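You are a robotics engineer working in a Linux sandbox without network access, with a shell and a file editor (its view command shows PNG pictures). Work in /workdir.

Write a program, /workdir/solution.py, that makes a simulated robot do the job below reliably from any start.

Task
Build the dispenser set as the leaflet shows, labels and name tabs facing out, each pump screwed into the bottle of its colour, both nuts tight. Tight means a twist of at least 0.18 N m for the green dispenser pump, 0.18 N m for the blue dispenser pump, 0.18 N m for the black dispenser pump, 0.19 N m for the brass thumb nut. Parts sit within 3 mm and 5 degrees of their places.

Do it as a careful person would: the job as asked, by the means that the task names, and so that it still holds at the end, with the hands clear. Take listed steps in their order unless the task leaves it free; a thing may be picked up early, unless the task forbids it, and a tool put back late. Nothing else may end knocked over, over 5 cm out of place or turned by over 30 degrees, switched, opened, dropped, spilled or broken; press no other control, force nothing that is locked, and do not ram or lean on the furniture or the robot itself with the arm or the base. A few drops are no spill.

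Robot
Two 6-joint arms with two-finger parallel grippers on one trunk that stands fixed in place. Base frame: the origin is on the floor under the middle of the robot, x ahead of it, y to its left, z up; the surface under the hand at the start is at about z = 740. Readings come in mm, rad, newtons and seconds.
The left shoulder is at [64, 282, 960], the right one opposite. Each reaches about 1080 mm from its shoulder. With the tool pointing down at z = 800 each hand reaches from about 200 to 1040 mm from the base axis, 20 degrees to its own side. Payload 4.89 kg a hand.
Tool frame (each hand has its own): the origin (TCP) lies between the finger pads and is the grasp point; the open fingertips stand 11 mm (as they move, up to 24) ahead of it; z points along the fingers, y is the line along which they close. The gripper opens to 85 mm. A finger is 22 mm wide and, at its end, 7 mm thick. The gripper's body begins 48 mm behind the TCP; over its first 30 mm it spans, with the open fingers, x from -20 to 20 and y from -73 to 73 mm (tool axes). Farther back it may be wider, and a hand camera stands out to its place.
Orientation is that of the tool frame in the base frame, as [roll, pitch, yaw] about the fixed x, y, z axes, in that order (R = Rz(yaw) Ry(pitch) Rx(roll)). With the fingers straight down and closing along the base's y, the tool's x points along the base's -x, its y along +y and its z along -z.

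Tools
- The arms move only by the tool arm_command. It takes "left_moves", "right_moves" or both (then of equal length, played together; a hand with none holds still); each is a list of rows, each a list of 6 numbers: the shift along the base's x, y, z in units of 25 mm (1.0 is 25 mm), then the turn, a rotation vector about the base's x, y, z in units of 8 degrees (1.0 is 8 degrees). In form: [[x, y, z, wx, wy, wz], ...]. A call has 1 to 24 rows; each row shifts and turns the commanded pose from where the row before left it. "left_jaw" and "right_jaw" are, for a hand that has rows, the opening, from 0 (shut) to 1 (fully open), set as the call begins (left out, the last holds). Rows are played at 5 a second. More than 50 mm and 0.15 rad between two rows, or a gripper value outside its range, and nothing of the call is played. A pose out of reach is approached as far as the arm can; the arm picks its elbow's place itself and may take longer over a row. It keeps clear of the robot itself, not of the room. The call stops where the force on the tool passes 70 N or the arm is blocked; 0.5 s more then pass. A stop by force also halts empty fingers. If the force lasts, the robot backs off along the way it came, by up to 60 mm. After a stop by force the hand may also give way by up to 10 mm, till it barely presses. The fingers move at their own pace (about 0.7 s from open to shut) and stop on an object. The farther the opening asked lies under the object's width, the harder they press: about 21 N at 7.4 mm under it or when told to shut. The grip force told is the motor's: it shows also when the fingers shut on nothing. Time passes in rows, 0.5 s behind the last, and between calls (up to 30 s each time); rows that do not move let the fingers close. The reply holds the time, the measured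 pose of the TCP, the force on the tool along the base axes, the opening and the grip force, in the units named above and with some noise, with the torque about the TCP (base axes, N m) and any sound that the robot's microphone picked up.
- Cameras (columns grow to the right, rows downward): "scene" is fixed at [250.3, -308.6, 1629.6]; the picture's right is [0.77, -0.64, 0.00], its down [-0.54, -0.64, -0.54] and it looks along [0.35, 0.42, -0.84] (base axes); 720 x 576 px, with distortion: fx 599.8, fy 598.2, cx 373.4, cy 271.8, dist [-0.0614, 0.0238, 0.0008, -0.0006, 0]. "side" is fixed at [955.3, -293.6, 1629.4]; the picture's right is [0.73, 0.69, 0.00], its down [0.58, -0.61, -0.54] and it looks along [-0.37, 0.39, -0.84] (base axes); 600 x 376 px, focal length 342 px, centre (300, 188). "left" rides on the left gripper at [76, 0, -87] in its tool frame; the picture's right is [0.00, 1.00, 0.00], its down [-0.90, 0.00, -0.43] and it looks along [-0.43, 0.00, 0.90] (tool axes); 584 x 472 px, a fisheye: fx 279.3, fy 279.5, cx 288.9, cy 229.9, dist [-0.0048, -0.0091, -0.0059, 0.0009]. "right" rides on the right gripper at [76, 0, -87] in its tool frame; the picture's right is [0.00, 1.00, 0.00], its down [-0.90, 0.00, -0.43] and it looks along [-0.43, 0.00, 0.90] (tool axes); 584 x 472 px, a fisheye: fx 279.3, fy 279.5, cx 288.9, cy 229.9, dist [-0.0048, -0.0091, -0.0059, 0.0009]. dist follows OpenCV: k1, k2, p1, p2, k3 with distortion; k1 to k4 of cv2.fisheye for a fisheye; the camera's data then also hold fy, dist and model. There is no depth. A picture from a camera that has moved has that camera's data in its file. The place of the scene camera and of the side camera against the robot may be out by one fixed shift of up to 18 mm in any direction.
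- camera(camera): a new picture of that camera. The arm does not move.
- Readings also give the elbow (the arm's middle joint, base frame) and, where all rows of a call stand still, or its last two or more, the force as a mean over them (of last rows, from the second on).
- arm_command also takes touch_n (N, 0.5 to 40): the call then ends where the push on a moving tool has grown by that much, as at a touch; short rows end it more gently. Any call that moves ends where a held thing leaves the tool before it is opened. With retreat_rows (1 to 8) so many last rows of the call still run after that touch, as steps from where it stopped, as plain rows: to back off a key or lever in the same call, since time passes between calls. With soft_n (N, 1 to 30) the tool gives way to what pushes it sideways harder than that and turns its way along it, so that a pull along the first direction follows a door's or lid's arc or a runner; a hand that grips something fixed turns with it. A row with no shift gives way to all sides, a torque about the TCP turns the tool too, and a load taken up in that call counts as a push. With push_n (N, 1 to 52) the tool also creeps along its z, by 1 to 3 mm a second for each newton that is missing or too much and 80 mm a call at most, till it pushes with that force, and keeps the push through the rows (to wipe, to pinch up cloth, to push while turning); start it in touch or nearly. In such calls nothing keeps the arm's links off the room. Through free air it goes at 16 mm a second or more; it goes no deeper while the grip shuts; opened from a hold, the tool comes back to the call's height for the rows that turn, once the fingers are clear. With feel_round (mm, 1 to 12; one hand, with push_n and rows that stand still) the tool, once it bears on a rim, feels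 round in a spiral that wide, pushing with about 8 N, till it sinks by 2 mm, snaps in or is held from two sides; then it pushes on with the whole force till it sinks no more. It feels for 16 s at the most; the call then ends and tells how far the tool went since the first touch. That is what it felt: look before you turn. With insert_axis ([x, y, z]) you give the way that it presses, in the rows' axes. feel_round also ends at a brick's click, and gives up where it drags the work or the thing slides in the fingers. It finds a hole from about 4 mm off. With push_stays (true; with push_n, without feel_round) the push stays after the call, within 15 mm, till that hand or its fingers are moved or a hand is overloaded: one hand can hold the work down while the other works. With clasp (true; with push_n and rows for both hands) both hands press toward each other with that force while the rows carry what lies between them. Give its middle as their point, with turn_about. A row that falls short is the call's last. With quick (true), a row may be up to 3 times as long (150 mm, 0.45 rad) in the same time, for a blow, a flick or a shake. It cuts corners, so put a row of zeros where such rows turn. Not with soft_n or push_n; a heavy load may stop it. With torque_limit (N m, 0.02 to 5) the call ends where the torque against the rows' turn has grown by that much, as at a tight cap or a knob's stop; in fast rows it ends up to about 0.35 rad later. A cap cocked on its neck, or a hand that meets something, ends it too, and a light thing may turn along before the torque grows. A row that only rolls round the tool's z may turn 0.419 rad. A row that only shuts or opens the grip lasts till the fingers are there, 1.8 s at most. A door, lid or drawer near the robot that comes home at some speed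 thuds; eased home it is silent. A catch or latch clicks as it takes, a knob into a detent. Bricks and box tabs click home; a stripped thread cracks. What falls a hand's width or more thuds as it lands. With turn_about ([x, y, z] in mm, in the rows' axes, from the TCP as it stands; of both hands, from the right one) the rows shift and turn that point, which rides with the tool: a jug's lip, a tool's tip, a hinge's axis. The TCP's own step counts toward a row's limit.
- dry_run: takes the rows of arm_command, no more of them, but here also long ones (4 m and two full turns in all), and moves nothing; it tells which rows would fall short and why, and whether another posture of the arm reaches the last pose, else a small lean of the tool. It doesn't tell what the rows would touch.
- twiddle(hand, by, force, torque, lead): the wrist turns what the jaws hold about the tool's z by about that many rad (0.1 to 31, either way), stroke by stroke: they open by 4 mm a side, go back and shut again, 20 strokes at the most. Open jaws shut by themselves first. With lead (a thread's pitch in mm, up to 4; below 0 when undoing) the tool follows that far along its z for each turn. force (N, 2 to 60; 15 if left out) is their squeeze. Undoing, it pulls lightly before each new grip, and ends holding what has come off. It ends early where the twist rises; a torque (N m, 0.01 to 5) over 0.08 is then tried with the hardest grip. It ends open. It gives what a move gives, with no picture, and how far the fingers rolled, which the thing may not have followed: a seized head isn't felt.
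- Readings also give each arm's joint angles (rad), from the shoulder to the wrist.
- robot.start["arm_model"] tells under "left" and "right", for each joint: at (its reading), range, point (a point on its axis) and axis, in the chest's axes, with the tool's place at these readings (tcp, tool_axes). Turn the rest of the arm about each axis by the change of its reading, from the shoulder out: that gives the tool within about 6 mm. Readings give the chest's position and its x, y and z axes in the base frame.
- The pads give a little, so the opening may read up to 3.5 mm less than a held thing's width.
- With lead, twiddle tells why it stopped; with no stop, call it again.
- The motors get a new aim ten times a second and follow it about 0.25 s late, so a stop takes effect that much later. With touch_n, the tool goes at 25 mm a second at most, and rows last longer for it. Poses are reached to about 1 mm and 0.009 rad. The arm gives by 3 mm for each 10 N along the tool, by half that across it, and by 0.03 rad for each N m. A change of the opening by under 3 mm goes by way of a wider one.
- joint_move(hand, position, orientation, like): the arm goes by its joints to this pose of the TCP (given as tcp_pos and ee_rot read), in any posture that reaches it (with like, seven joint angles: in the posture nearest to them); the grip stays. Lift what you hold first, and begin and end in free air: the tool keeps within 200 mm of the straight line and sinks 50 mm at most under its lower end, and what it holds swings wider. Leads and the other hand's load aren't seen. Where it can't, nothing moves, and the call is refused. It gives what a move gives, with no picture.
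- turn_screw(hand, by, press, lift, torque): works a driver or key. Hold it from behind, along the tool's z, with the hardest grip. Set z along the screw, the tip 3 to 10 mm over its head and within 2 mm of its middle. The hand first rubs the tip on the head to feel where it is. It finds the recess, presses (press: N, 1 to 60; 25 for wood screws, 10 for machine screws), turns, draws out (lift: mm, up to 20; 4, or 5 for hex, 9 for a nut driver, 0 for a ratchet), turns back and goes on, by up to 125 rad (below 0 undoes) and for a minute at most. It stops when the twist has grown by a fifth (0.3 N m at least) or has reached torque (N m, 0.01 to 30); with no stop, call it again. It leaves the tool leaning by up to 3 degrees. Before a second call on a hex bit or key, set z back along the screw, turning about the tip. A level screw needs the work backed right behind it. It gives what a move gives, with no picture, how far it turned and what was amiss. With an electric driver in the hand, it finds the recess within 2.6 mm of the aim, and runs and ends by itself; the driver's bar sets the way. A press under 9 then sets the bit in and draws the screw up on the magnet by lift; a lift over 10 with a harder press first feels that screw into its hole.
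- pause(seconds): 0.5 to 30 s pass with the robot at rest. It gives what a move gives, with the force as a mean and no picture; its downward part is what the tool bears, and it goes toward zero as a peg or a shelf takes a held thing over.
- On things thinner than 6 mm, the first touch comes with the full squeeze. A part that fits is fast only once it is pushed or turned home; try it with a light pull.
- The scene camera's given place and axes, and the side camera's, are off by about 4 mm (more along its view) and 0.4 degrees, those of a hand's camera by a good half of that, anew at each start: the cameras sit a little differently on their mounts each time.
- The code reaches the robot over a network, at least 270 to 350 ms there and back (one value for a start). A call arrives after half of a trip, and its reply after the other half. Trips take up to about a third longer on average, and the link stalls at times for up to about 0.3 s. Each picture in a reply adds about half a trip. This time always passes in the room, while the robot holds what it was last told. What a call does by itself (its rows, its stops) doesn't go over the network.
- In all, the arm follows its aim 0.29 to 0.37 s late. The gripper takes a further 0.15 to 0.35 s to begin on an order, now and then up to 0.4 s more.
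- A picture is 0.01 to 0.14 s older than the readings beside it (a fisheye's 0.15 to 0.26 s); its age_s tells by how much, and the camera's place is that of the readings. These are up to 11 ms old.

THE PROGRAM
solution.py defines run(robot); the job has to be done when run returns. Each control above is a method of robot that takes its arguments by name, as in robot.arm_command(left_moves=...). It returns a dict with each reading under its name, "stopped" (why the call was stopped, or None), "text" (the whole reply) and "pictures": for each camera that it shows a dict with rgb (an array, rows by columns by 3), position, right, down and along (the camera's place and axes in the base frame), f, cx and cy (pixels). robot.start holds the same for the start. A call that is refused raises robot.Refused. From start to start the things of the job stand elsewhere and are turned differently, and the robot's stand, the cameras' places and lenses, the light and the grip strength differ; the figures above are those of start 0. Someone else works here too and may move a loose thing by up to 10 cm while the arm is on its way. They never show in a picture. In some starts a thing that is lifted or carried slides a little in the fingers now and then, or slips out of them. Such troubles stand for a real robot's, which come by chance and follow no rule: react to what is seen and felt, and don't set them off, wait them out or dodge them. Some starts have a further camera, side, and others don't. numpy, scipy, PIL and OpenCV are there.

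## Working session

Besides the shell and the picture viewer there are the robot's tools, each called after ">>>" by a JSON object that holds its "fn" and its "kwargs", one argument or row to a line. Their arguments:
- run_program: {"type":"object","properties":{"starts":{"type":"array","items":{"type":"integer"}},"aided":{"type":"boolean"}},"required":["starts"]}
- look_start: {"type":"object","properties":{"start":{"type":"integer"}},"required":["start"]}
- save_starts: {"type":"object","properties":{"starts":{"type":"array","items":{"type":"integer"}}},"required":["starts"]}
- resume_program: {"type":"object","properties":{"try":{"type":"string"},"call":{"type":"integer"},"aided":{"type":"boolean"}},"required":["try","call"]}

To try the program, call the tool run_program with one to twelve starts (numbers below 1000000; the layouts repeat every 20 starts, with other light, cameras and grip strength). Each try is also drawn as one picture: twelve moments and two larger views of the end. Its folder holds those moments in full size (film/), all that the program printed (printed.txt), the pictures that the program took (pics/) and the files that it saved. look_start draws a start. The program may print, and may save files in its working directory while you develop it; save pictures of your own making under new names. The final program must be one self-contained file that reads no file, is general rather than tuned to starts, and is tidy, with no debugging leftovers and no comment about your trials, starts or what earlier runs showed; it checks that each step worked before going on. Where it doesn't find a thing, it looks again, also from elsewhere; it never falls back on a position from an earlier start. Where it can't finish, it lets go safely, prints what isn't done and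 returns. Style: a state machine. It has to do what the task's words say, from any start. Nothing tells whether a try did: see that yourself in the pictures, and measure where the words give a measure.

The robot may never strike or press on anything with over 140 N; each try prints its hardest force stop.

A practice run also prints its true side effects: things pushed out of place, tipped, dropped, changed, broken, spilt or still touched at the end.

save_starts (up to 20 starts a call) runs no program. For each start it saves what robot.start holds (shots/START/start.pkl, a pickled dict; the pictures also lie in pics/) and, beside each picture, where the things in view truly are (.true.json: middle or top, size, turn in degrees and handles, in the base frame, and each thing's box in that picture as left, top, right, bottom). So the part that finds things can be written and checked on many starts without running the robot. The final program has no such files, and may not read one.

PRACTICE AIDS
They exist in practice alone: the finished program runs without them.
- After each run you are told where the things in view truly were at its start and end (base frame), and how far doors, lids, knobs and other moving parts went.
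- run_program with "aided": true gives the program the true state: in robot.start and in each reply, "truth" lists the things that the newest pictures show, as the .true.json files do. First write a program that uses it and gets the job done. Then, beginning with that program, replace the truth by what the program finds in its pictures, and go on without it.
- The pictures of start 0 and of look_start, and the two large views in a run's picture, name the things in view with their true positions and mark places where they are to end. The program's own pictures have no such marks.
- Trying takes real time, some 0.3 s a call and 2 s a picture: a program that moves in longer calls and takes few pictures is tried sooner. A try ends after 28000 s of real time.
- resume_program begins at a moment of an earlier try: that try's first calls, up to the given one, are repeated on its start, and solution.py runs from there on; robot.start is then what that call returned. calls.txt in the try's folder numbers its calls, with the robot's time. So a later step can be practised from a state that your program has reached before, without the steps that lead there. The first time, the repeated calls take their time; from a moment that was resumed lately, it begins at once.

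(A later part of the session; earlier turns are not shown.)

```bash
cd /workdir; cat src/50_arm.py src/60_bench.py
```

```text
# --------------------------------------------------------------------------
# One arm with its gripper and camera
# --------------------------------------------------------------------------

ROLL_LIMIT = 170.0

Posture = namedtuple("Posture", "spare fold bearing roll joints")


class Setback(Exception):
    """A step did not go as it should."""


class Arm:
    def __init__(self, robot, side):
        self.robot, self.side = robot, side
        self.reply = robot.start
        self.offset = np.zeros(3)
        self.aim = self.pose
        self.mount = Mount()
        self.outward = 1 if side == "left" else -1
        self.parking = Pose([380, 600 * self.outward, 1080], pointing_down())
        model = robot.start["arm_model"][side]
        points, axes = np.array(model["point"]), np.array(model["axis"])
        self.shoulder = np.array(robot.start["chest position"]) + points[0]
        self.wrist_offset = (points[6] - points[0]) @ axes[1]
        self.wrist_link = abs((points[6] - points[5]) @ axes[5])
        self.hand_length = abs((model["tcp"] - points[5]) @ axes[6])
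        self.full_stretch = length(np.cross(np.diff(points[[1, 3, 4]], axis=0), axes[1])).sum()

    def reading(self, name):
        return np.array(self.reply[f"{self.side}_{name}"], float)

    @property
    def pose(self):
        axes = Rotation.from_euler("xyz", self.reading("ee_rot")).as_matrix()
        return Pose(self.reading("tcp_pos") + self.offset, axes)

    @property
    def opening(self):
        return float(self.reading("width"))

    @property
    def torque(self):
        """The twist against turning clockwise, in N m."""
        return float(self.reading("ft_torque")[2])

    def calibrate(self, views):
        """Find by how much the readings of the tool's place are off against the places of its camera."""
        own = [view for view in views if view.mount is self.mount]
        terms = np.vstack([np.c_[view.tool.R, X, Y] for view in own])
        *_, x, y = np.linalg.lstsq(terms, np.concatenate([view.stated.p - view.tool.p for view in own]), rcond=None)[0]
        self.offset += [x, y, 0]
        self.aim = self.aim.shifted([x, y, 0])

    def posture(self, pose):
        """For a tool pose: how much further the arm could stretch and fold, the heading of its plane,
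        how far the last joint is from the middle of its range, and the joints' places from the shoulder out."""
        pointing = pose.R[:, 2]
        wrist = pose.p - self.hand_length * pointing - self.shoulder
        bearing = heading(wrist) - np.degrees(np.arcsin(np.clip(self.wrist_offset / length(wrist[:2]), -1, 1)))
        across = turn(bearing * Z) @ Y
        link = unit(np.cross(pointing, across))
        bend = wrist - self.wrist_link * link
        forearm_end = bend - self.wrist_offset * across
        stretch = length(forearm_end)
        rise = np.sqrt(max(self.full_stretch ** 2 - stretch ** 2, 0)) / 2
        elbow = 0.53 * forearm_end + rise * np.cross(forearm_end / stretch, across)
        roll = heading([-pose.R[:, 0] @ link, -pose.R[:, 1] @ link])
        joints = self.shoulder + np.array([np.zeros(3), elbow, forearm_end, bend, wrist])
        fold = min(stretch - 165, forearm_end @ np.cross(across, Z) - 85)
        return Posture(self.full_stretch - stretch, fold, bearing, roll, joints)

    def strain(self, pose):
        """How awkward a pose is for the arm; endless if it is out of reach."""
        spare, fold, _, roll, _ = self.posture(pose)
        if min(spare, fold) < 14 or abs(roll) > ROLL_LIMIT - 5 or pose.R[2, 2] > -0.45:
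            return np.inf
        return 0.2 * max(60 - min(spare, fold), 0) + 0.02 * abs(roll)

    def reaches(self, pose):
        return self.strain(pose) < np.inf

    def within_reach(self, pose):
        """The pose, drawn in or pushed out as far as the arm needs it."""
        for _ in range(4):
            spare, fold, bearing, _, _ = self.posture(pose)
            if min(spare, fold) >= 6:
                break
            pose = pose.shifted((min(spare - 6, 0) - min(fold - 6, 0)) * turn(bearing * Z) @ X)
        return pose

    def limbs(self, pose):
        """Balls that cover the arm down to the wrist."""
        joints = self.posture(pose).joints
        return balls(np.vstack([np.linspace(a, b, count) for a, b, count in zip(joints, joints[1:], (8, 8, 4, 3))]), 72)

    def split(self, pose):
        """The tool's yaw, counted within the wrist's range, and its lean as a rotation vector."""
        _, _, z, w = Rotation.from_matrix(pose.R @ pointing_down()).as_quat()
        posture = self.posture(pose)
        near = posture.bearing + posture.roll
        yaw = near + wrap(2 * np.degrees(np.arctan2(z, w)) - near)
        return yaw, turn_of(turn(-yaw * Z) @ pose.R @ pointing_down())

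    def line(self, start, end, speed):
        """The poses of the rows from one pose to another; fast lines ease in and out."""
        (yaw_a, lean_a), (yaw_b, lean_b) = self.split(start), self.split(end)
        angle = np.hypot(yaw_b - yaw_a, length(lean_b - lean_a))
        count = int(np.ceil(max(length(end.p - start.p) / (speed / 5), angle / 7.5, 1)))
        steps = np.r_[0.35, 0.7, np.ones(count - 2), 0.7, 0.35] if count > 2 and speed > 50 else np.ones(count)
        shares = np.cumsum(steps) / steps.sum()
        axes = [turn((yaw_a + share * (yaw_b - yaw_a)) * Z) @ turn(lean_a + share * (lean_b - lean_a)) @ pointing_down()
                for share in shares]
        return [self.within_reach(Pose(start.p + share * (end.p - start.p), R)) for share, R in zip(shares, axes)]

    def play(self, poses, opening=None, **options):
        """Move through these poses, one to a row. Gives the reason of a stop, or None."""
        if opening is not None:
            options[f"{self.side}_jaw"] = float(np.clip(opening / FULL_OPENING, 0, 1))
        for first in range(0, len(poses), 24):
            track = [self.aim] + poses[first:first + 24]
            rows = [np.r_[(b.p - a.p) / 25, turn_of(b.R @ a.R.T) / 8].round(6).tolist()
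                    for a, b in zip(track, track[1:])]
            self.reply = self.robot.arm_command(**{f"{self.side}_moves": rows}, **options)
            yields = "push_n" in options
            stop = self.reply["stopped"]
            if not stop and not yields and length(self.pose.p - track[-1].p) > 8:
                stop = "short of its aim"
            self.aim = self.pose if stop or yields else track[-1]
            if stop:
                return stop
        return None

    def move(self, *targets, speed=220, opening=None):
        """Move through free air."""
        track = [self.aim, *targets]
        legs = [(a, b) for a, b in zip(track, track[1:]) if length(a.step_to(b)) > 0.01] or [track[:2]]
        stop = self.play([pose for a, b in legs for pose in self.line(a, b, speed)], opening)
        if stop:
            raise Setback(f"the {self.side} arm was {stop}")

    def settle(self, target, points=((0, 0, 0),), within=0.4):
        """Correct the aim till these points of the tool frame are in their places.

        The arm ignores tiny moves, so each correction rides on a small hop.
        """
        for attempt in range(6):
            miss = target.at(points) - self.pose.at(points)
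            if length(miss * [1, 1, 0.25]).max() < within + 0.06 * attempt:
                break
            gain = 0.8 if attempt == 0 else 0.5
            aim = self.aim.shifted(gain * miss.mean(0))
            if len(points) > 1:
                aim = aim.turned(0.5 * turn_of(target.R @ self.pose.R.T) * Z, aim.at(points).mean(0))
            self.play([aim.shifted(3 * Z), aim, aim])

    def feel(self, shift, force, speed=15):
        """Move by a shift, or till something pushes back. Tells whether it did."""
        return self.play(self.line(self.aim, self.aim.shifted(shift), speed), touch_n=force) is not None

    def twist(self, angle, step=23.5, pitch=0.0, rest=0, **options):
        """Turn clockwise about the vertical, following a thread. Gives the reason of a stop, or None."""
        angles = np.linspace(0, angle, int(abs(angle) / step) + 2)[1:]
        poses = [self.aim.turned(-part * Z).shifted(-pitch * part / 360 * Z) for part in angles]
        return self.play(poses + rest * poses[-1:], **options)

    def grip(self, opening):
        """Set the fingers and wait till they stand."""
        self.play([self.aim] * 3, opening)
        return self.opening

    def look(self):
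        self.reply = self.robot.pause(seconds=0.5)
        self.aim = self.aim.nudged(0.5 * self.aim.step_to(self.pose))
        picture = self.robot.camera(camera=self.side)["pictures"][self.side]
        return View(picture, self.mount, self.pose, self.opening)


# --------------------------------------------------------------------------
# The bench: what stands where, and how a hand gets past it
# --------------------------------------------------------------------------

Transfer = namedtuple("Transfer", "arm grasp source target")

LETTING_GO = 6

# In the base's frame: the table, the base, its posts, the wall, and the neighbours' things on both sides.
TABLE = Solid(2000, 2000, (-100, 0))
PLINTH = Solid((-92, 32), 146, (0, BASE_TOP))
FIXTURES = (TABLE, PLINTH,
            *(Solid(radius, radius, (0, top), radius, level(0, y, 0))
              for y in (-POST_Y, POST_Y) for radius, top in ((6, 114), (3, 130))),
            Solid((300, 500), 2000, 2000),
            Solid((-150, 300), (480, 2000), (0, 110)), Solid((-250, 300), (-2000, -490), (0, 40)))
WORK_AREA = ((-350, 170), (-500, 460))


class Bench:
    def __init__(self, base, arms):
        self.base, self.arms = base, arms
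        self.table = base.p[2]
        self.parts = leaflet_parts(base)
        self.fixtures = [solid.moved(base) for solid in FIXTURES]

    def move_base(self, base):
        """The base has slid, and with it the goals and all that sits in them. Gives that motion."""
        motion, self.base = base @ self.base.inv(), base
        self.fixtures = [solid.moved(base) for solid in FIXTURES]
        for part in self.parts:
            part.goal = motion @ part.goal
            if part.seated:
                part.pose = motion @ part.pose
        return motion

    def partner(self, part, kind):
        return next(other for other in self.parts if isinstance(other, kind) and other.colour == part.colour)

    def leaflets(self):
        """The row of leaning leaflets behind the base, with a gap wherever a part has stood in it."""
        places = [self.base.inv().at(part.stored_at.p) for part in self.parts if part.stored_at]
        cuts = [-900] + [y + side for y in sorted(y for x, y, _ in places if x > 85) for side in (-85, 85)] + [900]
        frame = self.base @ Pose([82, 0, 0], turn(30 * Y))
        return [Solid((-4, 150), span, (0, 320), 0, frame) for span in zip(cuts[::2], cuts[1::2]) if span[0] < span[1]]

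    def solids(self, without=None, in_its_turn=False):
        """All that is in the way but for one part, now or when that part's turn has come."""
        solids = self.fixtures + self.leaflets()
        built = self.parts[:self.parts.index(without)] if in_its_turn else ()
        for part in self.parts:
            pose = part.goal if part in built and not part.seated else part.pose
            if part.stored_at:
                solids += [solid.moved(part.stored_at) for solid in part.stand]
            if pose and part is not without:
                solids += [solid.moved(pose) for solid in part.solids]
        return solids

    def room(self, arm, tool, hand, solids, enough):
        """How far an arm, with these balls for its hand, keeps off the solids and the other arm."""
        other = self.arms[arm is self.arms[0]]
        limbs, hand = arm.limbs(tool), np.c_[tool.at(hand[:, :3]), hand[:, 3]]
        own = np.vstack([limbs, balls(hand[::20, :3], 20)])
        foreign = np.vstack([other.limbs(other.parking), balls([other.parking.at(-80 * Z)], 125)])
        apart = (length(own[:, None, :3] - foreign[:, :3]) - own[:, 3:] - foreign[:, 3]).min()
        return min(apart, clearance(hand, solids, enough), clearance(limbs[8:], solids, enough))

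    def can_descend(self, arm, tool, opening, rise, solids):
        """Whether the hand can come straight down to a pose from that far above it."""
        poses = [tool.shifted(z * Z) for z in np.linspace(0, rise, int(rise / 15) + 2)]
        return (arm.reaches(poses[0]) and arm.reaches(poses[-1])
                and all(self.room(arm, pose, hand_balls(opening), solids, 1.0) >= 0 for pose in poses))

    def route(self, arm, target, hand, solids, lowest):
        """Poses to move through: up, across at the least height that is clear, and down."""
        start = arm.aim
        first = max(start.p[2], target.p[2], self.table + lowest)
        for wanted in (14.0, 7.0, 2.0):
            for height, back in itertools.product(np.arange(first, max(first, self.table + 380) + 1, 20), (0, 70)):
                up, over = start.at_height(height), target.at_height(height)
                track = [up, up.shifted(-back * X), over.shifted(-back * X), over] if back else [up, over]
                poses = (pose for a, b in zip(track, track[1:]) for pose in arm.line(a, b, 75))
                if all(self.room(arm, pose, hand, solids, wanted)
                       >= min(wanted, 0.3 * length(pose.p - up.p), 0.3 * length(pose.p - over.p)) for pose in poses):
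                    return track + [target]
        raise Setback(f"the {arm.side} hand has no clear way")

    def lookout(self, arm, point, distance, bearing, slant):
        """A free pose from which a point is seen about as asked, and how much had to be conceded."""
        solids = self.solids()
        ways = itertools.product((1, 0.75, 0.5), (0, 12), (0, 40, 80))
        for conceded, (share, flatter, further) in enumerate(ways):
            tool = viewpoint(point, distance + further, share * bearing, slant + flatter)
            if arm.reaches(tool) and self.room(arm, tool, hand_balls(85), solids, 15) >= 15:
                return tool, conceded
        return None, 30

    def transfer(self, part, pose, target, entry, solids):
        """The easiest way to take a part from a pose to a target, or None."""
        around = solids + [solid.moved(pose) for solid in part.solids]
        choices = []
        for arm, grasp in itertools.product(self.arms, part.grasps):
            ends = [sorted(((arm.strain(spun @ grasp.pose), spun) for spun in
                            (end @ level(0, 0, 0, spin) for spin in part.spins)), key=lambda pair: pair[0])
                    for end in (pose, target)]
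            choices.append((grasp.cost + ends[0][0][0] + ends[1][0][0], arm, grasp, *ends))
        for cost, arm, grasp, sources, targets in sorted(choices, key=lambda choice: choice[0]):
            if cost == np.inf:
                break
            takes = (source for _, source in sources
                     if self.can_descend(arm, source @ grasp.pose, grasp.opening, part.draw + 50, around))
            puts = (end for _, end in targets if self.can_descend(
                arm, end.shifted(2.5 * Z) @ grasp.pose, grasp.width + LETTING_GO, max(entry + 12, 55), solids))
            for source, end in zip(takes, puts):
                return Transfer(arm, grasp, source, end)
        return None

    def can_take(self, part, pose, solids):
        return self.transfer(part, pose, pose, 0, solids) is not None

    def delivery(self, part, pose):
        """The way to take a part, in its turn, from a pose straight to the set, or None."""
        return self.transfer(part, pose, part.set_on, part.entry, self.solids(part, in_its_turn=True))

    def spare_spots(self, part):
        """Poses in which a part can be set down for a while: in its stand, or on the table with room around it."""
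        if part.stand:
            yield from (part.stored_at @ way for way in (Pose(), HALF_TURN) if part.stored_at)
            return
        solids = self.solids(part)[1:]
        for point in disc(np.array([-200.0, 0, 0]), 350, 30):
            for yaw in (-90, -135, -45, 180, 0, 135, 45, 90)[:max(8 // len(part.spins), 1)]:
                spot = self.base @ level(*point, yaw)
                if -270 < point[0] < 0 and clearance(balls(spot.at(part.skin[::3]), 0), solids, 25) >= 25:
                    yield spot

    def detour(self, part):
        """The way to take a part to a spare spot from which it can be delivered, or None."""
        solids = self.solids(part)
        if self.can_take(part, part.pose, solids):
            for spot in itertools.islice(self.spare_spots(part), 32):
                transfer = self.transfer(part, part.pose, spot, part.draw, solids)
                if transfer and self.delivery(part, spot):
                    return transfer
        return None

    def would_be_hemmed_in(self, part):
        """Whether a part has to be moved aside before the parts ahead of it go in."""
        return bool(part.pose and not part.seated
                    and not self.can_take(part, part.pose, self.solids(part, in_its_turn=True)) and self.detour(part))
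```

```bash
cd /workdir; cat src/70_finding.py src/80_job.py
```

```text
# --------------------------------------------------------------------------
# Finding the parts in pictures
# --------------------------------------------------------------------------

def sight_base(views, near, radius):
    """The best fit of the base within a radius of a point. Its row of pockets also fits one pocket off."""
    guesses = search(base_edges(16), disc(near, radius, 6), Pose(), range(-8, 9, 4), views, 3.6)
    fits = [Fit(base_edges(8), guess @ Pose(pockets * POCKET_PITCH * Y), views, [10, 10, 0, 0, 0, 5])
            for guess in guesses for pockets in range(-2, 3)]
    return max(fits, key=lambda fit: fit.quality * fit.expected, default=None)


def fit_level(part, guess, views, reaches=(6, 4, 2.5, 2)):
    """A part fitted where it rests: it may only have slid and turned."""
    return Fit(part.edges_at(guess), guess, views, [4, 4, 0, 0, 0, 0 if isinstance(part, Nut) else 10], reaches)


def fit_free(part, guess, views, play=1.0):
    """A part fitted in all directions; play scales how far it may be from the guess."""
    spread = play * np.array([3, 3, 3, 3, 3, 0 if isinstance(part, Nut) else 8])
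    return Fit(part.edges_at(guess), guess, views, spread, (8, 5, 3, 2, 2), frame=guess)


def sightings(bench, part, views):
    """Where the views seem to show a loose part, as fits, the most convincing first."""
    grid = bench.base.at(corners(*(np.arange(*span, part.grain) for span in WORK_AREA), [0]))
    taken = [solid.moved(other.pose) for other in bench.parts if other.pose and other is not part
             for solid in other.solids]
    fits = []
    for rest, yaws in part.rests:
        places = part.likely(grid, rest, views)
        for solid in taken:
            places = places[solid.distance(places + rest.at(part.core[0])) > 11]
        for guess in search(part.edges_at(rest)[::int(part.grain) // 2 + 1], places, rest, yaws, views, 0.6 * part.grain, 4):
            near = [view for view in views if view.shows(guess.at(part.core[0]), 0.7 * part.grain)]
            turns = np.array([0, -0.5, 0.5]) * (yaws[1] - yaws[0]) if len(yaws) > 1 else [0]
            if len(near) > 1:
                tries = [fit_level(part, guess.turned(angle * Z), near) for angle in turns]
                fits.append(max(tries, key=lambda fit: fit.quality))
    return sorted((fit for fit in fits if fit.best_quality > 0.45), key=lambda fit: -fit.best_quality)


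def measure(part, guess, views):
    """The pose of a part from close views of it, or None if they don't show it near the guess."""
    fit = fit_level(part, guess, views, (10, 7, 4, 2.5, 2))
    free = fit_free(part, fit.pose, views)
    if free.quality > fit.quality + 0.12:
        fit = free
    if fit.best_quality < 0.6 or fit.doubt[:2].max() > 1.5:
        return None
    return part.right_way_round(fit.pose, views)


def hold_in(view, part, hold):
    """How a part sits in the fingers: as it was taken, unless the view clearly shows that it slid."""
    pose = view.tool @ hold
    fit = Fit(part.edges, pose, [view], [3, 1, 3, 1, 4, 1], (12, 8, 5, 3, 2, 2), frame=view.tool @ Pose(15 * Z))
    match, = fit.matches
    if fit.quality < 0.6 or fit.expected < 15:
        return hold
    slide = abs(match.misses(pose)) * length(pose.at(match.point) - view.pose.p) / view.focal[0]
    return view.tool.inv() @ fit.pose if np.percentile(slide, 75) > 1.8 and np.percentile(slide, 35) > 0.8 else hold


# --------------------------------------------------------------------------
# The job, as a state machine
# --------------------------------------------------------------------------

TIGHT_NM = 0.19
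BOTTLE_PLAY = 26.0
OVER_ALL_PARTS = 195.0
MOST_SETBACKS = 8

# In the base's frame: (point, distance, bearing, slant) of the looks over the bench, and
# (x, y, z, yaw, lean) of the hand for the close looks at the base, which also calibrate the cameras.
SURVEY_LOOKS = {"left": (((-90, 300, 70), 300, 0, 42), ((-250, 240, 70), 300, -135, 40),
                         ((-190, 290, 70), 300, 75, 42), ((-10, 310, 70), 300, 85, 42)),
                "right": (((-80, -370, 0), 340, 20, 15), ((-210, -260, 0), 330, 0, 15),
                          ((-190, 0, 0), 310, 0, 15), ((-60, -280, 60), 280, -70, 25))}
BASE_LOOKS = ((-30, 60, 230, 35, 10), (-30, 0, 170, 0, 25), (-45, 0, 80, 75, 0), (-45, 0, 80, 0, 0),
              (-45, 0, 80, -75, 0))
SEARCH_SPOTS = ((-200, 0), (-200, 280), (-200, -280), (0, 290), (0, -290), (-30, 0))


class State(enum.Enum):
    SURVEY = enum.auto()
    CHOOSE = enum.auto()
    FIND = enum.auto()
    PICK = enum.auto()
    PLACE = enum.auto()
    CHECK = enum.auto()
    SCREW = enum.auto()
    STRAIGHTEN = enum.auto()
    REVIEW = enum.auto()
    RECOVER = enum.auto()
    END = enum.auto()


class Job:
    """Each state is a method of its name, which gives the next state. A setback leads to RECOVER."""

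    def __init__(self, robot):
        self.robot = robot
        self.arms = (Arm(robot, "left"), Arm(robot, "right"))
        self.arm = self.arms[1]
        self.bench = None
        self.part = None
        self.transfer = None
        self.hold = None
        self.reviewed = False
        self.setbacks = Counter()

    def run(self):
        state = State.SURVEY
        while state is not State.END:
            try:
                state = self.step(state)
            except (Setback, self.robot.Refused) as trouble:
                print(f"{state.name}: {trouble}".split(";")[0])
                self.setbacks[self.part] += 1
                state = State.RECOVER if self.setbacks[self.part] <= MOST_SETBACKS else State.END
        self.finish()

    def step(self, state):
        return getattr(self, state.name.lower())()

    # ---- moving and looking ----

    def use(self, arm):
        """One arm works at a time, while the other waits out of the way."""
        if arm is not self.arm:
            self.travel(self.arm.parking)
            self.arm = arm

    def travel(self, target, opening=None):
        """An empty hand goes over all parts, in case one has been moved; a load is carried low."""
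        arm, load = self.arm, self.part if self.hold else None
        hand = [hand_balls(round(width)) for width in (arm.opening, opening) if width is not None]
        if load:
            hand.append(balls(self.hold.at(load.skin), 0))
        lowest = OVER_ALL_PARTS if not load and length((target.p - arm.aim.p)[:2]) > 60 else 0
        route = self.bench.route(arm, target, np.vstack(hand), self.bench.solids(load), lowest)
        if opening is not None and route[0].p[2] > arm.aim.p[2] + 5:
            arm.move(route.pop(0))
        arm.move(*route, speed=150 if load else 220, opening=opening)

    def look_round(self, point, distance, slant, spread):
        """Views of a point from the robot's side, and from that far round it to the left and right."""
        plans = {arm: [self.bench.lookout(arm, point, distance, side * spread, slant) for side in (-1, 0, 1)]
                 for arm in self.arms}
        self.use(min(self.arms, key=lambda arm: sum(conceded for _, conceded in plans[arm]) - 8 * (arm is self.arm)))
        views = []
        for tool, _ in plans[self.arm]:
            if tool:
                self.travel(tool, FULL_OPENING)
                views.append(self.arm.look())
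        return views

    def follow_base(self, views):
        """The base stands loose, so see whether it has slid. Gives its motion."""
        bench = self.bench
        fit = Fit(base_edges(5), bench.base, views, [3, 3, 0, 0, 0, 1.5], (8, 5, 3, 2, 2))
        if fit.quality < 0.3:
            fit = sight_base(views, bench.base.p, 110)
        ends = np.outer((-POST_Y, POST_Y), Y)
        if fit and fit.quality > 0.4 and fit.expected > 60:
            if length(fit.pose.at(ends) - bench.base.at(ends)).max() > (0.6 if len(views) > 1 else 2):
                return bench.move_base(fit.pose)
        return Pose()

    def holding(self, width):
        return self.arm.opening > 1 and -3.6 < self.arm.opening - width < 2

    def let_go(self):
        arm = self.arm
        self.part.pose, self.hold = arm.pose @ self.hold, None
        arm.grip(arm.opening + LETTING_GO)
        self.rise()

    def rise(self):
        """Lift the open hand clear of the part."""
        arm = self.arm
        arm.move(arm.aim.at_height(max(self.over(arm.aim).p[2], arm.aim.p[2] + 10)), speed=80)

    def over(self, tool):
        """The pose above a grasp in which the fingers are clear of the part."""
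        return tool.shifted((self.part.top(self.part.pose) + 22 - tool.at(fingertip(0) * Z)[2]) * Z)

    def reach_down(self, tool):
        """Bring the open fingers down round the part, by feel."""
        arm = self.arm
        if arm.feel(tool.p - arm.aim.p, 4, speed=25) and arm.pose.p[2] > tool.p[2] + 3:
            raise Setback(f"the fingers met something over the {self.part.name}")
        arm.settle(tool, within=0.6)

    def close_on(self, width):
        self.arm.grip(0)
        if not self.holding(width):
            raise Setback(f"the fingers did not close on the {self.part.name}")

    # ---- SURVEY: find the base, calibrate both hands on it, and find the parts ----

    def survey(self):
        base = self.find_base()
        self.arms[0].move(self.arms[0].parking)
        self.bench, self.arm = Bench(base, self.arms), self.arms[1]
        views, base_views = [], []
        for arm in reversed(self.arms):
            self.use(arm)
            for point, *way in SURVEY_LOOKS[arm.side]:
                self.travel(base @ viewpoint(np.array(point, float), *way), FULL_OPENING)
                views.append(arm.look())
            for x, y, z, yaw, lean in BASE_LOOKS:
                self.travel(base @ Pose([x, y * arm.outward, z], pointing_down(yaw * arm.outward, lean)), 0)
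                base_views.append(arm.look())
            arm.calibrate(views + base_views)
        fit = Fit(base_edges(5), base, base_views + views, [10, 10, 10, 0, 0, 5], (8, 6, 4, 3, 2, 2),
                  mounts=[arm.mount for arm in self.arms])
        if fit.quality < 0.75:
            raise Setback("the base could not be measured")
        self.bench = Bench(fit.pose, self.arms)
        self.take_stock(views)
        return State.CHOOSE

    def find_base(self):
        """The base, as seen from where the hands are or else from further to the middle."""
        views = []
        for x in (None, 560, 740):
            for arm in self.arms:
                if x:
                    arm.move(arm.aim.at_height(1080), Pose([x, 210 * arm.outward, 1080], pointing_down()))
                views.append(arm.look())
            fit = sight_base(views, [720, 0, 740], 260)
            if fit and fit.best_quality > 0.45:
                return fit.pose
        raise Setback("the base is nowhere to be seen")

    def take_stock(self, views):
        for part in self.bench.parts:
            fits = sightings(self.bench, part, views)
            alike = [fit.pose for fit in fits if fit.best_quality > 0.65] if isinstance(part, Nut) else []
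            if alike:
                self.note(part, min(alike, key=lambda pose: length(pose.p - part.goal.p)))
            elif fits:
                self.note(part, fits[0].pose)
            part.measured = bool(fits) and fits[0].best_quality > 0.65 and not isinstance(part, Bottle)

    def note(self, part, pose):
        """Keep where a part has been seen. Its stand is with it if it rests as it does there."""
        part.pose, part.last_seen = pose, pose.p
        if pose.tilt < 3 and abs(pose.p[2] - self.bench.table - part.rests[0].pose.p[2]) < 3:
            part.stored_at = pose

    # ---- CHOOSE: the next part in the leaflet's order, unless another needs seeing to first ----

    def choose(self):
        waiting = [part for part in self.bench.parts if not part.finished]
        if not waiting:
            return State.END if self.reviewed else State.REVIEW
        missing = [part for part in waiting if not part.pose]
        ahead = waiting[1:3] if not missing and not waiting[0].seated else []
        self.part = (missing or [part for part in ahead if self.bench.would_be_hemmed_in(part)] or waiting)[0]
        return State.CHECK if self.part.seated else State.PICK if self.part.measured else State.FIND

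    # ---- FIND: look closely at each place where the part seems to be ----

    def find(self):
        part = self.part
        for guess in self.guesses():
            part.pose = guess
            views = self.look_round(guess.at(part.core[0]), 200, 40 if isinstance(part, (Bottle, Tab)) else 25, 90)
            part.pose = measure(part, guess, views) if len(views) > 1 else None
            if part.pose:
                self.note(part, part.pose)
                part.measured, part.seated = True, self.sits(part, part.pose)
                return State.CHOOSE
        self.setbacks[part] += MOST_SETBACKS // 2
        raise Setback(f"the {part.name} is nowhere to be seen")

    def guesses(self):
        """Where the part is thought to be, then what is seen near its last place, then further off."""
        part, bench = self.part, self.bench
        if part.pose:
            yield part.pose
        spots = [bench.base.at([x, y, 40]) for x, y in SEARCH_SPOTS]
        if part.last_seen is not None:
            last = np.r_[part.last_seen[:2], bench.table + 40]
            spots = [last] + sorted(spots, key=lambda spot: length(spot - last))
        for spot in spots:
            views = self.look_round(spot, 280, 35 if isinstance(part, Bottle) else 22, 70)
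            if len(views) > 1:
                yield from [fit.pose for fit in sightings(bench, part, views)[:2]]

    # ---- PICK: look again from just above the part, take it and lift it out ----

    def pick(self):
        part, bench = self.part, self.bench
        its_turn = all(other.finished for other in bench.parts[:bench.parts.index(part)])
        self.transfer = (its_turn and bench.delivery(part, part.pose)) or bench.detour(part)
        if not self.transfer:
            raise Setback(f"no hand can take the {part.name}")
        arm, grasp, part.pose, _ = self.transfer
        self.use(arm)
        part.pose = self.last_look(grasp)
        tool = part.pose @ grasp.pose
        arm.move(self.over(tool).shifted(-12 * Z), speed=60)
        self.reach_down(tool)
        self.close_on(grasp.width)
        self.hold = grasp.pose.inv().shifted(arm.pose.step_to(tool)[:3] * [1, 0, 1])
        in_the_set = length(part.pose.p - part.set_on.p) < 15
        arm.move(arm.aim.shifted((part.entry + 5 if in_the_set else part.draw) * Z), speed=60)
        return State.PLACE

    def last_look(self, grasp):
        """Go over the part and give its pose as seen from there."""
        part, arm = self.part, self.arm
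        over = self.over(part.pose @ grasp.pose)
        if isinstance(part, Bottle):
            aslant = over.R[2, 0] < 0.05
            self.travel(over if aslant else self.over(Pose(part.pose.p, pointing_down(over.yaw + 180))), grasp.opening)
            fit = Fit(part.edges, part.pose, [arm.look()], [3, 3, 0, 0, 0, 0])
            seen = part.pose if fit.quality > 0.3 and length(fit.pose.p - part.pose.p) < 3 else None
            if seen and not aslant:
                self.travel(over)
        else:
            self.travel(over, grasp.opening)
            seen = measure(part, part.pose, [arm.look()])
        if not seen or length(part.pose.step_to(seen) / [6, 6, 6, 20, 20, 20]) > 1:
            raise Setback(f"the {part.name} is not where it was")
        return seen

    # ---- PLACE: carry the part to its target, feel it in and let go ----

    def place(self):
        part, arm, target = self.part, self.arm, self.transfer.target
        for_good = length(target.p - part.set_on.p) < 1
        entry = part.entry if for_good else part.draw
        self.travel(target.shifted(max(entry + 5, 50) * Z) @ self.hold.inv())
        view = arm.look()
        self.hold = hold_in(view, part, self.hold)
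        if for_good:
            target = self.follow_base([view]) @ target
            self.transfer = self.transfer._replace(target=target)
        if for_good and isinstance(part, Pump):
            target = Pose(np.r_[self.bench.partner(part, Bottle).pose.at(84 * Z)[:2], target.p[2]], target.R)
        self.insert(target @ self.hold.inv(), entry)
        self.let_go()
        part.pose, part.seated, part.measured, part.turned = target, for_good, False, 0.0
        return State.CHECK if for_good else State.FIND

    def insert(self, seat, entry):
        """Lower the hand to its seat. Where the part catches on a rim, lift it and try just beside."""
        part, arm = self.part, self.arm
        arm.move(seat.shifted(entry * Z), speed=60)
        if entry > 60 and arm.feel((14 - entry) * Z, 3, speed=25) and arm.pose.p[2] > seat.p[2] + 20:
            raise Setback(f"the tube of the {part.name} does not go in")
        untried = disc(np.zeros(3), 2.6, 0.6)
        for attempt in range(12):
            spot = seat.shifted(untried[0]).at_height(arm.aim.p[2] + 4 * (attempt > 0))
            if attempt:
                arm.move(arm.aim.at_height(spot.p[2]), spot, speed=40)
            arm.settle(spot, self.hold.at(part.guides))
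            arm.feel((seat.p[2] - 5 - arm.aim.p[2]) * Z, 6)
            caught = (arm.pose.p - seat.p) * [1, 1, 0]
            if attempt % 4 == 0 and arm.pose.p[2] > seat.p[2] + part.sunk and not isinstance(part, (Pump, Trough)):
                arm.play([arm.aim] * 3, push_n=8, feel_round=3, insert_axis=[0, 0, -1])
            if not self.holding(self.transfer.grasp.width):
                raise Setback(f"the {part.name} has slipped out")
            if arm.pose.p[2] < seat.p[2] + part.sunk:
                return
            untried = untried[1:][length(untried[1:] - caught) > 1.0]
            if not len(untried):
                break
        raise Setback(f"the {part.name} does not go in")

    # ---- CHECK: see that the part sits in its place ----

    def check(self):
        part = self.part
        seen = self.seen_in_set(part, [self.arm.look()]) if part.thread and not part.tight else None
        if not self.sits(part, seen):
            seen = self.seen_in_set(part, self.look_at_set(part))
        if not self.sits(part, seen):
            later = self.bench.parts[self.bench.parts.index(part) + 1:]
            if not part.turned and (isinstance(part, (Trough, Tab)) or not any(other.seated for other in later)):
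                part.lose(part.goal.p)
                part.pose = seen
            raise Setback(f"the {part.name} does not sit in its place")
        if isinstance(part, Bottle):
            part.pose = seen
        if part.thread and not part.tight:
            return State.SCREW
        if isinstance(part, Pump):
            return State.STRAIGHTEN
        if isinstance(part, Bar):
            self.measure_bottles()
        part.finished = True
        return State.CHOOSE

    def look_at_set(self, part):
        if isinstance(part, Bottle):
            views = self.look_round(part.goal.at([0, 0, 70]), 200, 55, 30)
        else:
            views = self.look_round(part.goal.at(part.core[0]), 200, 35, 45)
        if views:
            self.follow_base(views)
        return views

    def seen_in_set(self, part, views):
        """The pose in which the views show a part that has been put in, or None."""
        if not views:
            return None
        fit = fit_free(part, part.pose, views, 0.25)
        if fit.best_quality < 0.4:
            return None
        return part.right_way_round(fit.pose, views) if isinstance(part, Bottle) else fit.pose

    def sits(self, part, pose):
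        """Whether that is the part's place for now. A bottle's last few degrees are left to STRAIGHTEN."""
        if not pose:
            return False
        place = part.goal if part.tight else part.set_on.shifted(-part.pitch * part.turned / 360 * Z)
        askew = 0 if part.thread else abs(wrap(pose.yaw - place.yaw, 360 / len(part.spins)))
        raised = abs(pose.at(part.guides)[:, 2] - place.p[2]).max()
        return max(length(pose.p - place.p), raised) < 3 and pose.tilt < 5 and askew < (30 if isinstance(part, Bottle) else 5)

    def measure_bottles(self):
        """The bar may have nudged the bottles, and the pumps have to hit their necks."""
        bottles = [part for part in self.bench.parts if isinstance(part, Bottle)]
        views = self.look_at_set(bottles[1])
        for bottle in bottles:
            seen = self.seen_in_set(bottle, views)
            if self.sits(bottle, seen):
                bottle.pose = seen

    # ---- SCREW: turn a nut or a pump down, stroke by stroke, till it is tight ----

    def screw(self):
        part = self.part
        arm, grasp = self.go_over_thread(), part.turning
        while part.turned < part.thread + 720:
            self.take_thread()
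            first = arm.posture(arm.pose).roll
            part.tight = self.stroke()
            angle = first - arm.posture(arm.pose).roll
            part.turned += angle
            height = max(part.pose.p[2] - part.pitch * angle / 360, part.goal.p[2])
            if part.tight and isinstance(part, Pump):
                arm.twist(-BOTTLE_PLAY, step=5, rest=2)
                angle -= BOTTLE_PLAY
            part.pose = part.pose.turned(-angle * Z).at_height(height)
            arm.grip(grasp.opening)
            if part.tight or isinstance(part, Pump):
                self.rise()
            if part.tight:
                return State.CHECK
        part.turned = 0.0
        raise Setback(f"the {part.name} does not get tight")

    def go_over_thread(self):
        part = self.part
        over = self.over(part.pose @ part.turning.pose)
        self.use(max(self.arms, key=lambda arm: min(arm.posture(over).spare, 30) + (arm is self.arm)))
        self.travel(self.over(self.wound_back()), part.turning.opening)
        return self.arm

    def wound_back(self):
        """The grasp on a threaded part that leaves the wrist the most room to turn it clockwise."""
        part, arm = self.part, self.arm
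        tools = [part.pose.turned(yaw * Z) @ part.turning.pose for yaw in part.turning_yaws]
        limit = ROLL_LIMIT - (2 if part.turned < part.thread - 60 else BOTTLE_PLAY + 5)
        return max((tool for tool in tools if arm.posture(tool).roll < limit), key=lambda tool: arm.posture(tool).roll)

    def take_thread(self):
        arm, tool, width = self.arm, self.wound_back(), self.part.turning.width
        arm.twist(arm.posture(arm.aim).roll - arm.posture(tool).roll)
        if arm.aim.p[2] > tool.p[2] + 3:
            self.reach_down(tool)
        else:
            arm.play([arm.aim.at_height(tool.p[2])])
        self.close_on(width)

    def stroke(self):
        """Turn the held part as far as the wrist goes, slowly near its seat. Tells whether it got tight."""
        part, arm = self.part, self.arm

        def left():
            return arm.posture(arm.aim).roll + ROLL_LIMIT

        if part.turned == 0:
            arm.play([arm.aim.shifted(-1.2 * Z)])
        end = arm.posture(arm.aim).roll - (part.thread - 70 - part.turned)
        for _ in range(40):
            if left() < 4 or arm.torque > 0.1:
                break
            free = min(arm.posture(arm.aim).roll - end, left())
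            if free > 5:
                stop = arm.twist(free, pitch=part.pitch, rest=2, torque_limit=0.15)
            else:
                stop = arm.twist(min(left(), 60), step=3, pitch=part.pitch, rest=2, torque_limit=0.1)
            if stop and left() > 7:
                arm.twist(4, step=2.1, rest=2)
        return self.tighten(left())

    def tighten(self, room):
        """Turn on in small steps till the twist, as a mean of three readings, is well over what is asked.

        Where the fingers slip before that, a smaller margin will do.
        """
        twists, most = [], 0.0
        for _ in range(int(min(room, 80) / 2)):
            self.arm.twist(2, rest=2)
            twists.append(self.arm.torque)
            most = max(most, sum(twists[-3:]) / 3)
            if most > TIGHT_NM + 0.07:
                return True
        return most > TIGHT_NM + 0.03

    # ---- STRAIGHTEN: a bottle turns along with its pump, so turn its label back to the front ----

    def straighten(self):
        pump = self.part
        bottle = self.bench.partner(pump, Bottle)
        for _ in range(4):
            seen = self.seen_in_set(bottle, self.look_at_set(bottle))
            if not seen:
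                break
            bottle.pose = seen
            askew = wrap(seen.yaw - bottle.goal.yaw)
            if abs(askew) < 2.5:
                pump.finished = True
                return State.CHOOSE
            angle = np.clip(askew, -BOTTLE_PLAY, BOTTLE_PLAY)
            arm = self.go_over_thread()
            self.take_thread()
            arm.twist(angle, step=3, rest=2)
            pump.pose = pump.pose.turned(-angle * Z)
            arm.grip(pump.turning.opening)
            self.rise()
        raise Setback(f"the label of the {bottle.name} does not face out")

    # ---- REVIEW: look the whole set over, and check again what seems amiss ----

    def review(self):
        views = self.look_round(self.bench.base.at([-30, 0, 70]), 250, 45, 35)
        self.reviewed = True
        for part in self.bench.parts:
            seen = self.seen_in_set(part, views)
            if not self.sits(part, seen):
                part.finished = False
            elif isinstance(part, Bottle) and abs(wrap(seen.yaw - part.goal.yaw)) > 3.5:
                self.bench.partner(part, Pump).finished = False
        return State.CHOOSE

    # ---- RECOVER: back off, and try again with a fresh look ----

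    def recover(self):
        arm, part = self.arm, self.part
        if not part:
            arm.move(arm.aim.at_height(arm.parking.p[2]), arm.parking)
            return State.SURVEY
        if self.hold and arm.grip(0) and self.holding(self.transfer.grasp.width):
            clear = (self.transfer.target @ self.hold.inv()).p[2] + part.entry + 5
            arm.move(arm.aim.at_height(max(clear, arm.aim.p[2] + 5)), speed=40)
            if self.setbacks[part] % 2 == 0:
                self.aim_at_spare_spot()
            return State.PLACE
        if self.hold:
            part.lose((arm.pose @ self.hold).p)
            self.hold = None
        part.measured = False
        arm.grip(arm.opening + LETTING_GO)
        arm.move(arm.aim.at_height(max(arm.aim.p[2], self.bench.table + OVER_ALL_PARTS)), speed=80)
        return State.CHOOSE

    def aim_at_spare_spot(self):
        """Have the held part set down, so that it can be taken anew."""
        part, solids = self.part, self.bench.solids(self.part)
        opening = self.transfer.grasp.width + LETTING_GO
        for spot in itertools.islice(self.bench.spare_spots(part), 100):
            for way in (spot @ level(0, 0, 0, spin) for spin in part.spins):
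                if self.bench.can_descend(self.arm, way.shifted(2.5 * Z) @ self.hold.inv(), opening, 60, solids):
                    self.transfer = self.transfer._replace(target=way)
                    return

    # ---- the end: empty hands, out of the way, and a word on what is left ----

    def finish(self):
        for deed in (self.put_load_down, self.withdraw) if self.bench else ():
            try:
                deed()
            except (Setback, self.robot.Refused) as trouble:
                print(f"END: {trouble}")
        left = [part.name for part in self.bench.parts if not part.finished] if self.bench else ["everything"]
        print(f"Not done: {', '.join(left)}." if left else "The dispenser set is built.")

    def put_load_down(self):
        if self.hold:
            self.aim_at_spare_spot()
            self.travel(self.transfer.target.shifted((self.part.draw + 10) * Z) @ self.hold.inv())

    def withdraw(self):
        arm = self.arm
        if self.hold:
            arm.feel((self.bench.table - arm.aim.p[2]) * Z, 4, speed=25)
            self.let_go()
        arm.grip(arm.opening + LETTING_GO)
        self.travel(arm.parking)


def run(robot):
    Job(robot).run()
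```

```bash
cd /workdir; cat dev/build dev/logged.py dev/ds.py dev/core.py dev/lg dev/rng dev/ed.py dev/vw.py; ls runs | tail -20; ls runs/013_start239
```

```text
#!/bin/bash
cd /workdir
if [ "$1" = dev ]; then
printf "import sys; sys.path.insert(0,'/workdir/dev')\nimport logged\n$2\nrun=logged.run\n" > solution.py
else
cat src/*.py > solution.py
fi
python3 -c "import ast;ast.parse(open('solution.py').read())"
"""Development wrapper: the real Job, with a log. The truth is only written to the log."""
from core import *
import core,io,traceback
from rec import Rec
from aid import myname,tpose
SCREW=True; RESUME=None; HOOK=None; LIMIT=2400; SKIP=False
class Logged(Job):
    def __init__(s,robot):
        robot.start.setdefault('arm_model',pickle.load(open('/workdir/shots/6/start.pkl','rb'))['arm_model'])
        super().__init__(Rec(robot)); s.t0=time.time()
    def true(s,part,near):
        ts=[t for t in s.robot.now if myname(t['name'])==part.name or ('nut' in t['name'] and 'nut' in part.name)]
        return min(ts,key=lambda t:length(np.array(t['centre'])-near)) if ts else None
    def tell(s,w,part,pose):
        t=s.true(part,pose.p if pose else part.goal.p)
        s.robot.note('  BELIEF',w,part.name,pose,'| TRUE',t and (tpose(t),t['tilt']))
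    def step(s,state):
        s.robot.tag=f"{state.name} {s.part.name if s.part and state is not State.CHOOSE else ''}"
        s.robot.note('STATE',s.robot.tag,s.robot.last['time_s'],round(time.time()-s.t0),round(time.process_time()))
        s.dump(state)
        if time.time()-s.t0>LIMIT: print('WATCHDOG'); return State.END
        if state is State.SCREW and not SCREW: s.part.finished=True; s.reviewed=True; return State.CHOOSE
        try: return super().step(state)
        except (Setback,s.robot.Refused) as e: s.robot.note('SETBACK',e); print(f'#{s.robot.n}',end=' '); raise
    def dump(s,state):
        class P(pickle.Pickler):
            def persistent_id(_,o):
                if o is s.robot: return 'robot'
                if isinstance(o,View): return 'none'
                if isinstance(o,dict) and 'time_s' in o: return 'reply'
        b=io.BytesIO(); P(b).dump((state,vars(s)))
        with open('states.pkl','ab') as f: pickle.dump((s.robot.n,b.getvalue()),f)
    def resume(s,run,n):
        state,v=restore(run,n,s.robot); vars(s).update(v); s.t0=time.time(); s.robot.n=n
        s.dump=lambda st: None
        def first(): del s.survey,s.dump; s.cal(); return state
        s.survey=first
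    def cal(s): pickle.dump(dict(base=(s.bench.base.p,s.bench.base.R),left=s.arms[0].mount.error,right=s.arms[1].mount.error,offset=[a.offset for a in s.arms]),open('cal.pkl','wb'))
    def take_stock(s,views):
        s.robot.note('BASE',s.bench.base,round(Fit.last.quality,2),[a.mount.error for a in s.arms],[a.offset for a in s.arms]); s.cal()
        super().take_stock(views)
        keep=s.robot.now; s.robot.now=[t for P in s.robot.shots for t in P['truth'] or ()]
        for p in s.bench.parts: s.tell('stock m=%d'%p.measured,p,p.pose)
        s.robot.now=keep
    def guesses(s):
        g=super().guesses()
        if not SKIP: yield from g; return
        n0=len(s.robot.shots); lr=s.look_round; k=0
        def look_round(pt,d,*a):
            nonlocal k; k+=d>250
            if k>1: raise EOFError
            return lr(pt,d,*a)
        s.look_round=look_round
        try: yield from g
        except EOFError:
            p=s.part; t=s.true(p,p.last_seen); print('SKIP',p.name,t and (t['centre'],t['yaw'],t['tilt']))
            s.robot.tag='fallen '+p.name
            if t: lr(np.array(t['centre']),200,25,90)
            p.finished=True; p.pose=None; s.reviewed=True
            if isinstance(p,Bottle): s.bench.partner(p,Pump).finished=True
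            raise Setback('skipped')
        finally: del s.look_round
    def last_look(s,g):
        try: o=super().last_look(g)
        except Setback: s.tell('over-miss',s.part,s.part.pose); raise
        s.tell('over',s.part,o); return o
    def seen_in_set(s,p,v):
        o=super().seen_in_set(p,v); s.tell('set',p,o); return o
def restore(run,n,robot):
    with open(glob.glob(f'/workdir/runs/{run}*/states.pkl')[0],'rb') as f:
        got=None
        while f.peek(1):
            k,b=pickle.load(f)
            if k==n: got=b
    class U(pickle.Unpickler):
        def persistent_load(_,k): return {'robot':robot,'none':None,'reply':robot.start}[k]
    return U(io.BytesIO(got)).load()
def spy(j):
    fi=Fit.__init__
    def init(s,*a,**k): fi(s,*a,**k); Fit.last=s
    Fit.__init__=init
    def q(): f=Fit.last; return f'q {f.quality:.2f} {f.best_quality:.2f} n {f.expected:.0f}'
    m,h,t=core.measure,core.hold_in,j.tell
    def measure(p,g,v):
        o=m(p,g,v)
        if len(v)>1: j.tell('measure',p,o)
        return o
    def hold_in(v,p,hold):
        o=h(v,p,hold); j.tell('held'+(' SLID' if o is not hold else ''),p,v.tool@o); j.robot.note('  HOLDFIT',(v.tool@hold).step_to(Fit.last.pose),'EXP',v.tool@hold); return o
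    core.measure,core.hold_in=measure,hold_in
    Logged.tell0=Logged.tell
    Logged.tell=lambda s,w,p,pose: s.tell0(w+('' if 'stock' in w else ' '+q()),p,pose)
def run(robot):
    j=(HOOK or Logged)(robot); spy(j)
    if RESUME: j.resume(*RESUME)
    try: j.run()
    except Exception: traceback.print_exc(file=sys.stdout)
    print(f'calls {j.robot.n} real {time.time()-j.t0:.0f} cpu {time.process_time():.0f}')
from core import *
from aid import myname,tpose
RUNS=['011_start%d'%s for s in (104,105,109,110,114,117,118)]
class DS:
    def __init__(s,run):
        s.run=run; s.S=load(run); c=pickle.load(open(f'/workdir/runs/{run}/cal.pkl','rb')); s.base=Pose(*c['base']); s.M={h:Mount() for h in('left','right')}
        for h in s.M: s.M[h].error=c[h]
        s.V={}; s.off=dict(zip(('left','right'),c.get('offset',(0,0))))
    def view(s,i):
        if i not in s.V: v=s.V[i]=mkview(s.S[i],s.M); v.i=i; v.tool=v.tool.shifted(s.off[v.P['cam']])
        return s.V[i]
    def tagged(s,tag): return [s.view(i) for i,P in enumerate(s.S) if P['tag'].startswith(tag)]
    def groups(s,tag=''):
        out=[]
        for i,P in enumerate(s.S):
            if out and out[-1][0]==P['tag'] and P['n']-s.S[i-1]['n']<7: out[-1][1].append(i)
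            else: out.append((P['tag'],[i]))
        return [(t,[s.view(i) for i in g]) for t,g in out if t.startswith(tag)]
    def truths(s,v,name): return [t for t in v.P['truth'] if myname(t['name'])==name or ('nut' in name and 'nut' in t['name'])]
    def true(s,v,name):
        tool=toolof(v.P['read'],v.P['cam']); ts=s.truths(v,name)
        return tpose(min(ts,key=lambda t:length(np.array(t['centre'])-tool.p))) if ts else None
    def state(s,n):
        """The job as it was at the last state that began by call n."""
        import logged
        ks=[]
        with open(f'/workdir/runs/{s.run}/states.pkl','rb') as f:
            while f.peek(1): ks.append(pickle.load(f)[0])
        class R: start=pickle.load(open('/workdir/shots/6/start.pkl','rb'))
        st,v=logged.restore(s.run,max(k for k in ks if k<=n),R); j=Job.__new__(Job); vars(j).update(v); return j
import glob,pickle,sys,time
for _f in sorted(glob.glob('/workdir/src/*.py')): exec(compile(open(_f).read(),_f,'exec'))
from vw import load,mont
np.set_printoptions(precision=2,suppress=True,linewidth=160)
def toolof(r,h): return Pose(r[h+'_tcp_pos'],Rotation.from_euler('xyz',r[h+'_ee_rot']).as_matrix())
def mkview(P,M): 
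    h=P['cam']; v=View(P,M[h],toolof(P['read'],h),P['read'][h+'_width']); v.P=P; return v
def disp(v): return np.clip(v.rgb*190,0,255).astype(np.uint8)
def draw(v,items=(),fits=(),box=None,s=2):
    im=disp(v); im[v.clear==0]=im[v.clear==0]//2+np.array([40,0,40],np.uint8)
    x0,y0=0,0
    if box is not None:
        c=v.project(np.array(box[0],float)); w=box[1]; x0,y0=int(c[0]-w),int(c[1]-w)
        im=cv2.warpAffine(im,np.float32([[1,0,-x0],[0,1,-y0]]),(2*w,2*w))
    im=cv2.resize(im,None,fx=s,fy=s,interpolation=cv2.INTER_CUBIC)
    def pt(p,c):
        for u in p: cv2.circle(im,tuple(int(round(a)) for a in (u-[x0,y0]+.5)*s-.5),1 if s>1 else 0,c,-1)
    for e,pose in items:
        pt(v.project(pose.at(e.point[e.showing(pose.inv().at(v.pose.p))])),(255,0,0))
    for f in fits:
        for m in f.matches:
            if m.view is v: pt(m.target,(0,255,255))
    return im
def plane(v,o,a,b,w,h,res,oo=(0,0),sg=(1,1),step=10,gain=1):
    from cam import grid
    i,j=np.meshgrid((np.arange(int(w/res))*res-w/2),(np.arange(int(h/res))*res-h/2))
    P=np.array(o,float)+i[...,None]*np.array(a,float)+j[...,None]*np.array(b,float)
    return grid(sample(disp(v),v.project(P),cv2.INTER_CUBIC),w,h,res,step,gain,oo,sg)
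#!/bin/bash
d=/workdir/runs/$1_start$2; [ -d $d ] || d=$(ls -d /workdir/runs/$1* | head -1)
cat $d/log.txt | grep -v "pump head" | sed -E "s/the force on the tool changed by.*//; s/  */ /g; s/stopped in row ([0-9]+) \([a-z ]*\):/STOP\1/; s/dispenser //; s/ None$//; s/'//g; s/, /,/g; s/\.0([],])/\1/g; s/\[-?[23]\.[0-9]*,-?0[.0-9]*,/[/; s/(left|right)_jaw/jaw/; s/; the commanded.*//; s/push_n: [0-9]*,feel_round: [0-9.]*,insert_axis: .0,0,-1./FEEL/; s/the (left|right) tool went since the first touch/went/"
#!/bin/bash
/workdir/dev/lg $1 $2 | awk -v a=$3 -v b=$4 '{n=substr($1,2)+0} n>=a && n<=b' | sed -E 's/arm //; s/ T \[[^]]*\]//; s/the torque grew.*//; s/BELIEF //; s/ yaw / /g; s/ tilt / t/g; s/ g ([0-9]+)\.[0-9]/ g\1/' | grep -v -E "STATE CHOOSE" | cut -c1-${5:-150}
import glob
def F(n): return glob.glob(f'/workdir/src/{n}*')[0] if isinstance(n,int) else '/workdir/'+n
def sub(n,a,b):
    f=F(n); s=open(f).read(); assert a in s,(f,a); open(f,'w').write(s.replace(a,b))
def between(n,a,b,new):
    f=F(n); s=open(f).read(); i=s.index(a); j=s.index(b,i+1) if b else len(s); open(f,'w').write(s[:i]+new+s[j:])
import pickle,cv2,numpy as np,sys
import glob,os
class Lazy(dict):
    def __missing__(s,k):
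        if k=='rgb': return cv2.imread(s['file'])[...,::-1]
        raise KeyError(k)
def load(run):
    d=(glob.glob(f'/workdir/runs/{run}') or glob.glob(f'/workdir/runs/{run}*'))[0]
    if os.path.exists(d+'/shots.pkl'): return pickle.load(open(d+'/shots.pkl','rb'))
    S=[]
    with open(d+'/meta.pkl','rb') as f:
        while f.peek(1): S.append(Lazy(pickle.load(f)))
    fs=sorted(glob.glob(d+'/pics/*.png'),key=lambda x:int(os.path.basename(x).split('_')[0]))[-len(S):]
    for P,f in zip(S,fs): P['file']=f
    return S
def mont(ims,cols=3,out='/workdir/v/a.png',labels=None,scale=1):
    ims=[cv2.resize(np.ascontiguousarray(i[...,::-1]) if i.ndim==3 else cv2.cvtColor(i,cv2.COLOR_GRAY2BGR),None,fx=scale,fy=scale,interpolation=cv2.INTER_CUBIC if scale>=1 else cv2.INTER_AREA) for i in ims]
    H=max(i.shape[0] for i in ims); W=max(i.shape[1] for i in ims)
    rows=(len(ims)+cols-1)//cols
    M=np.zeros((rows*H,min(cols,len(ims))*W,3),np.uint8)
    for k,i in enumerate(ims):
        cv2.putText(i,str(labels[k] if labels else k),(4,16),0,.55,(0,255,255),1)
        M[k//cols*H:k//cols*H+i.shape[0],k%cols*W:k%cols*W+i.shape[1]]=i
    cv2.imwrite(out,M)
if __name__=='__main__':
    S=load(sys.argv[1]); idx=[int(x) for x in sys.argv[2].split(',')]
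    mont([S[i]['rgb'] for i in idx],int(sys.argv[3]) if len(sys.argv)>3 else 3,labels=[f"{i} {S[i].get('tag','')}" for i in idx],out='/workdir/v/'+(sys.argv[4] if len(sys.argv)>4 else 'a')+'.png')
011_start117
011_start118
012_start200
012_start201
012_start207
012_start209
012_start212
012_start219
013_start222
013_start223
013_start224
013_start225
013_start226
013_start228
013_start230
013_start231
013_start233
013_start234
013_start236
013_start239
cal.pkl
calls.txt
film
film.png
log.txt
meta.pkl
pics
printed.txt
solution.py
states.pkl
```

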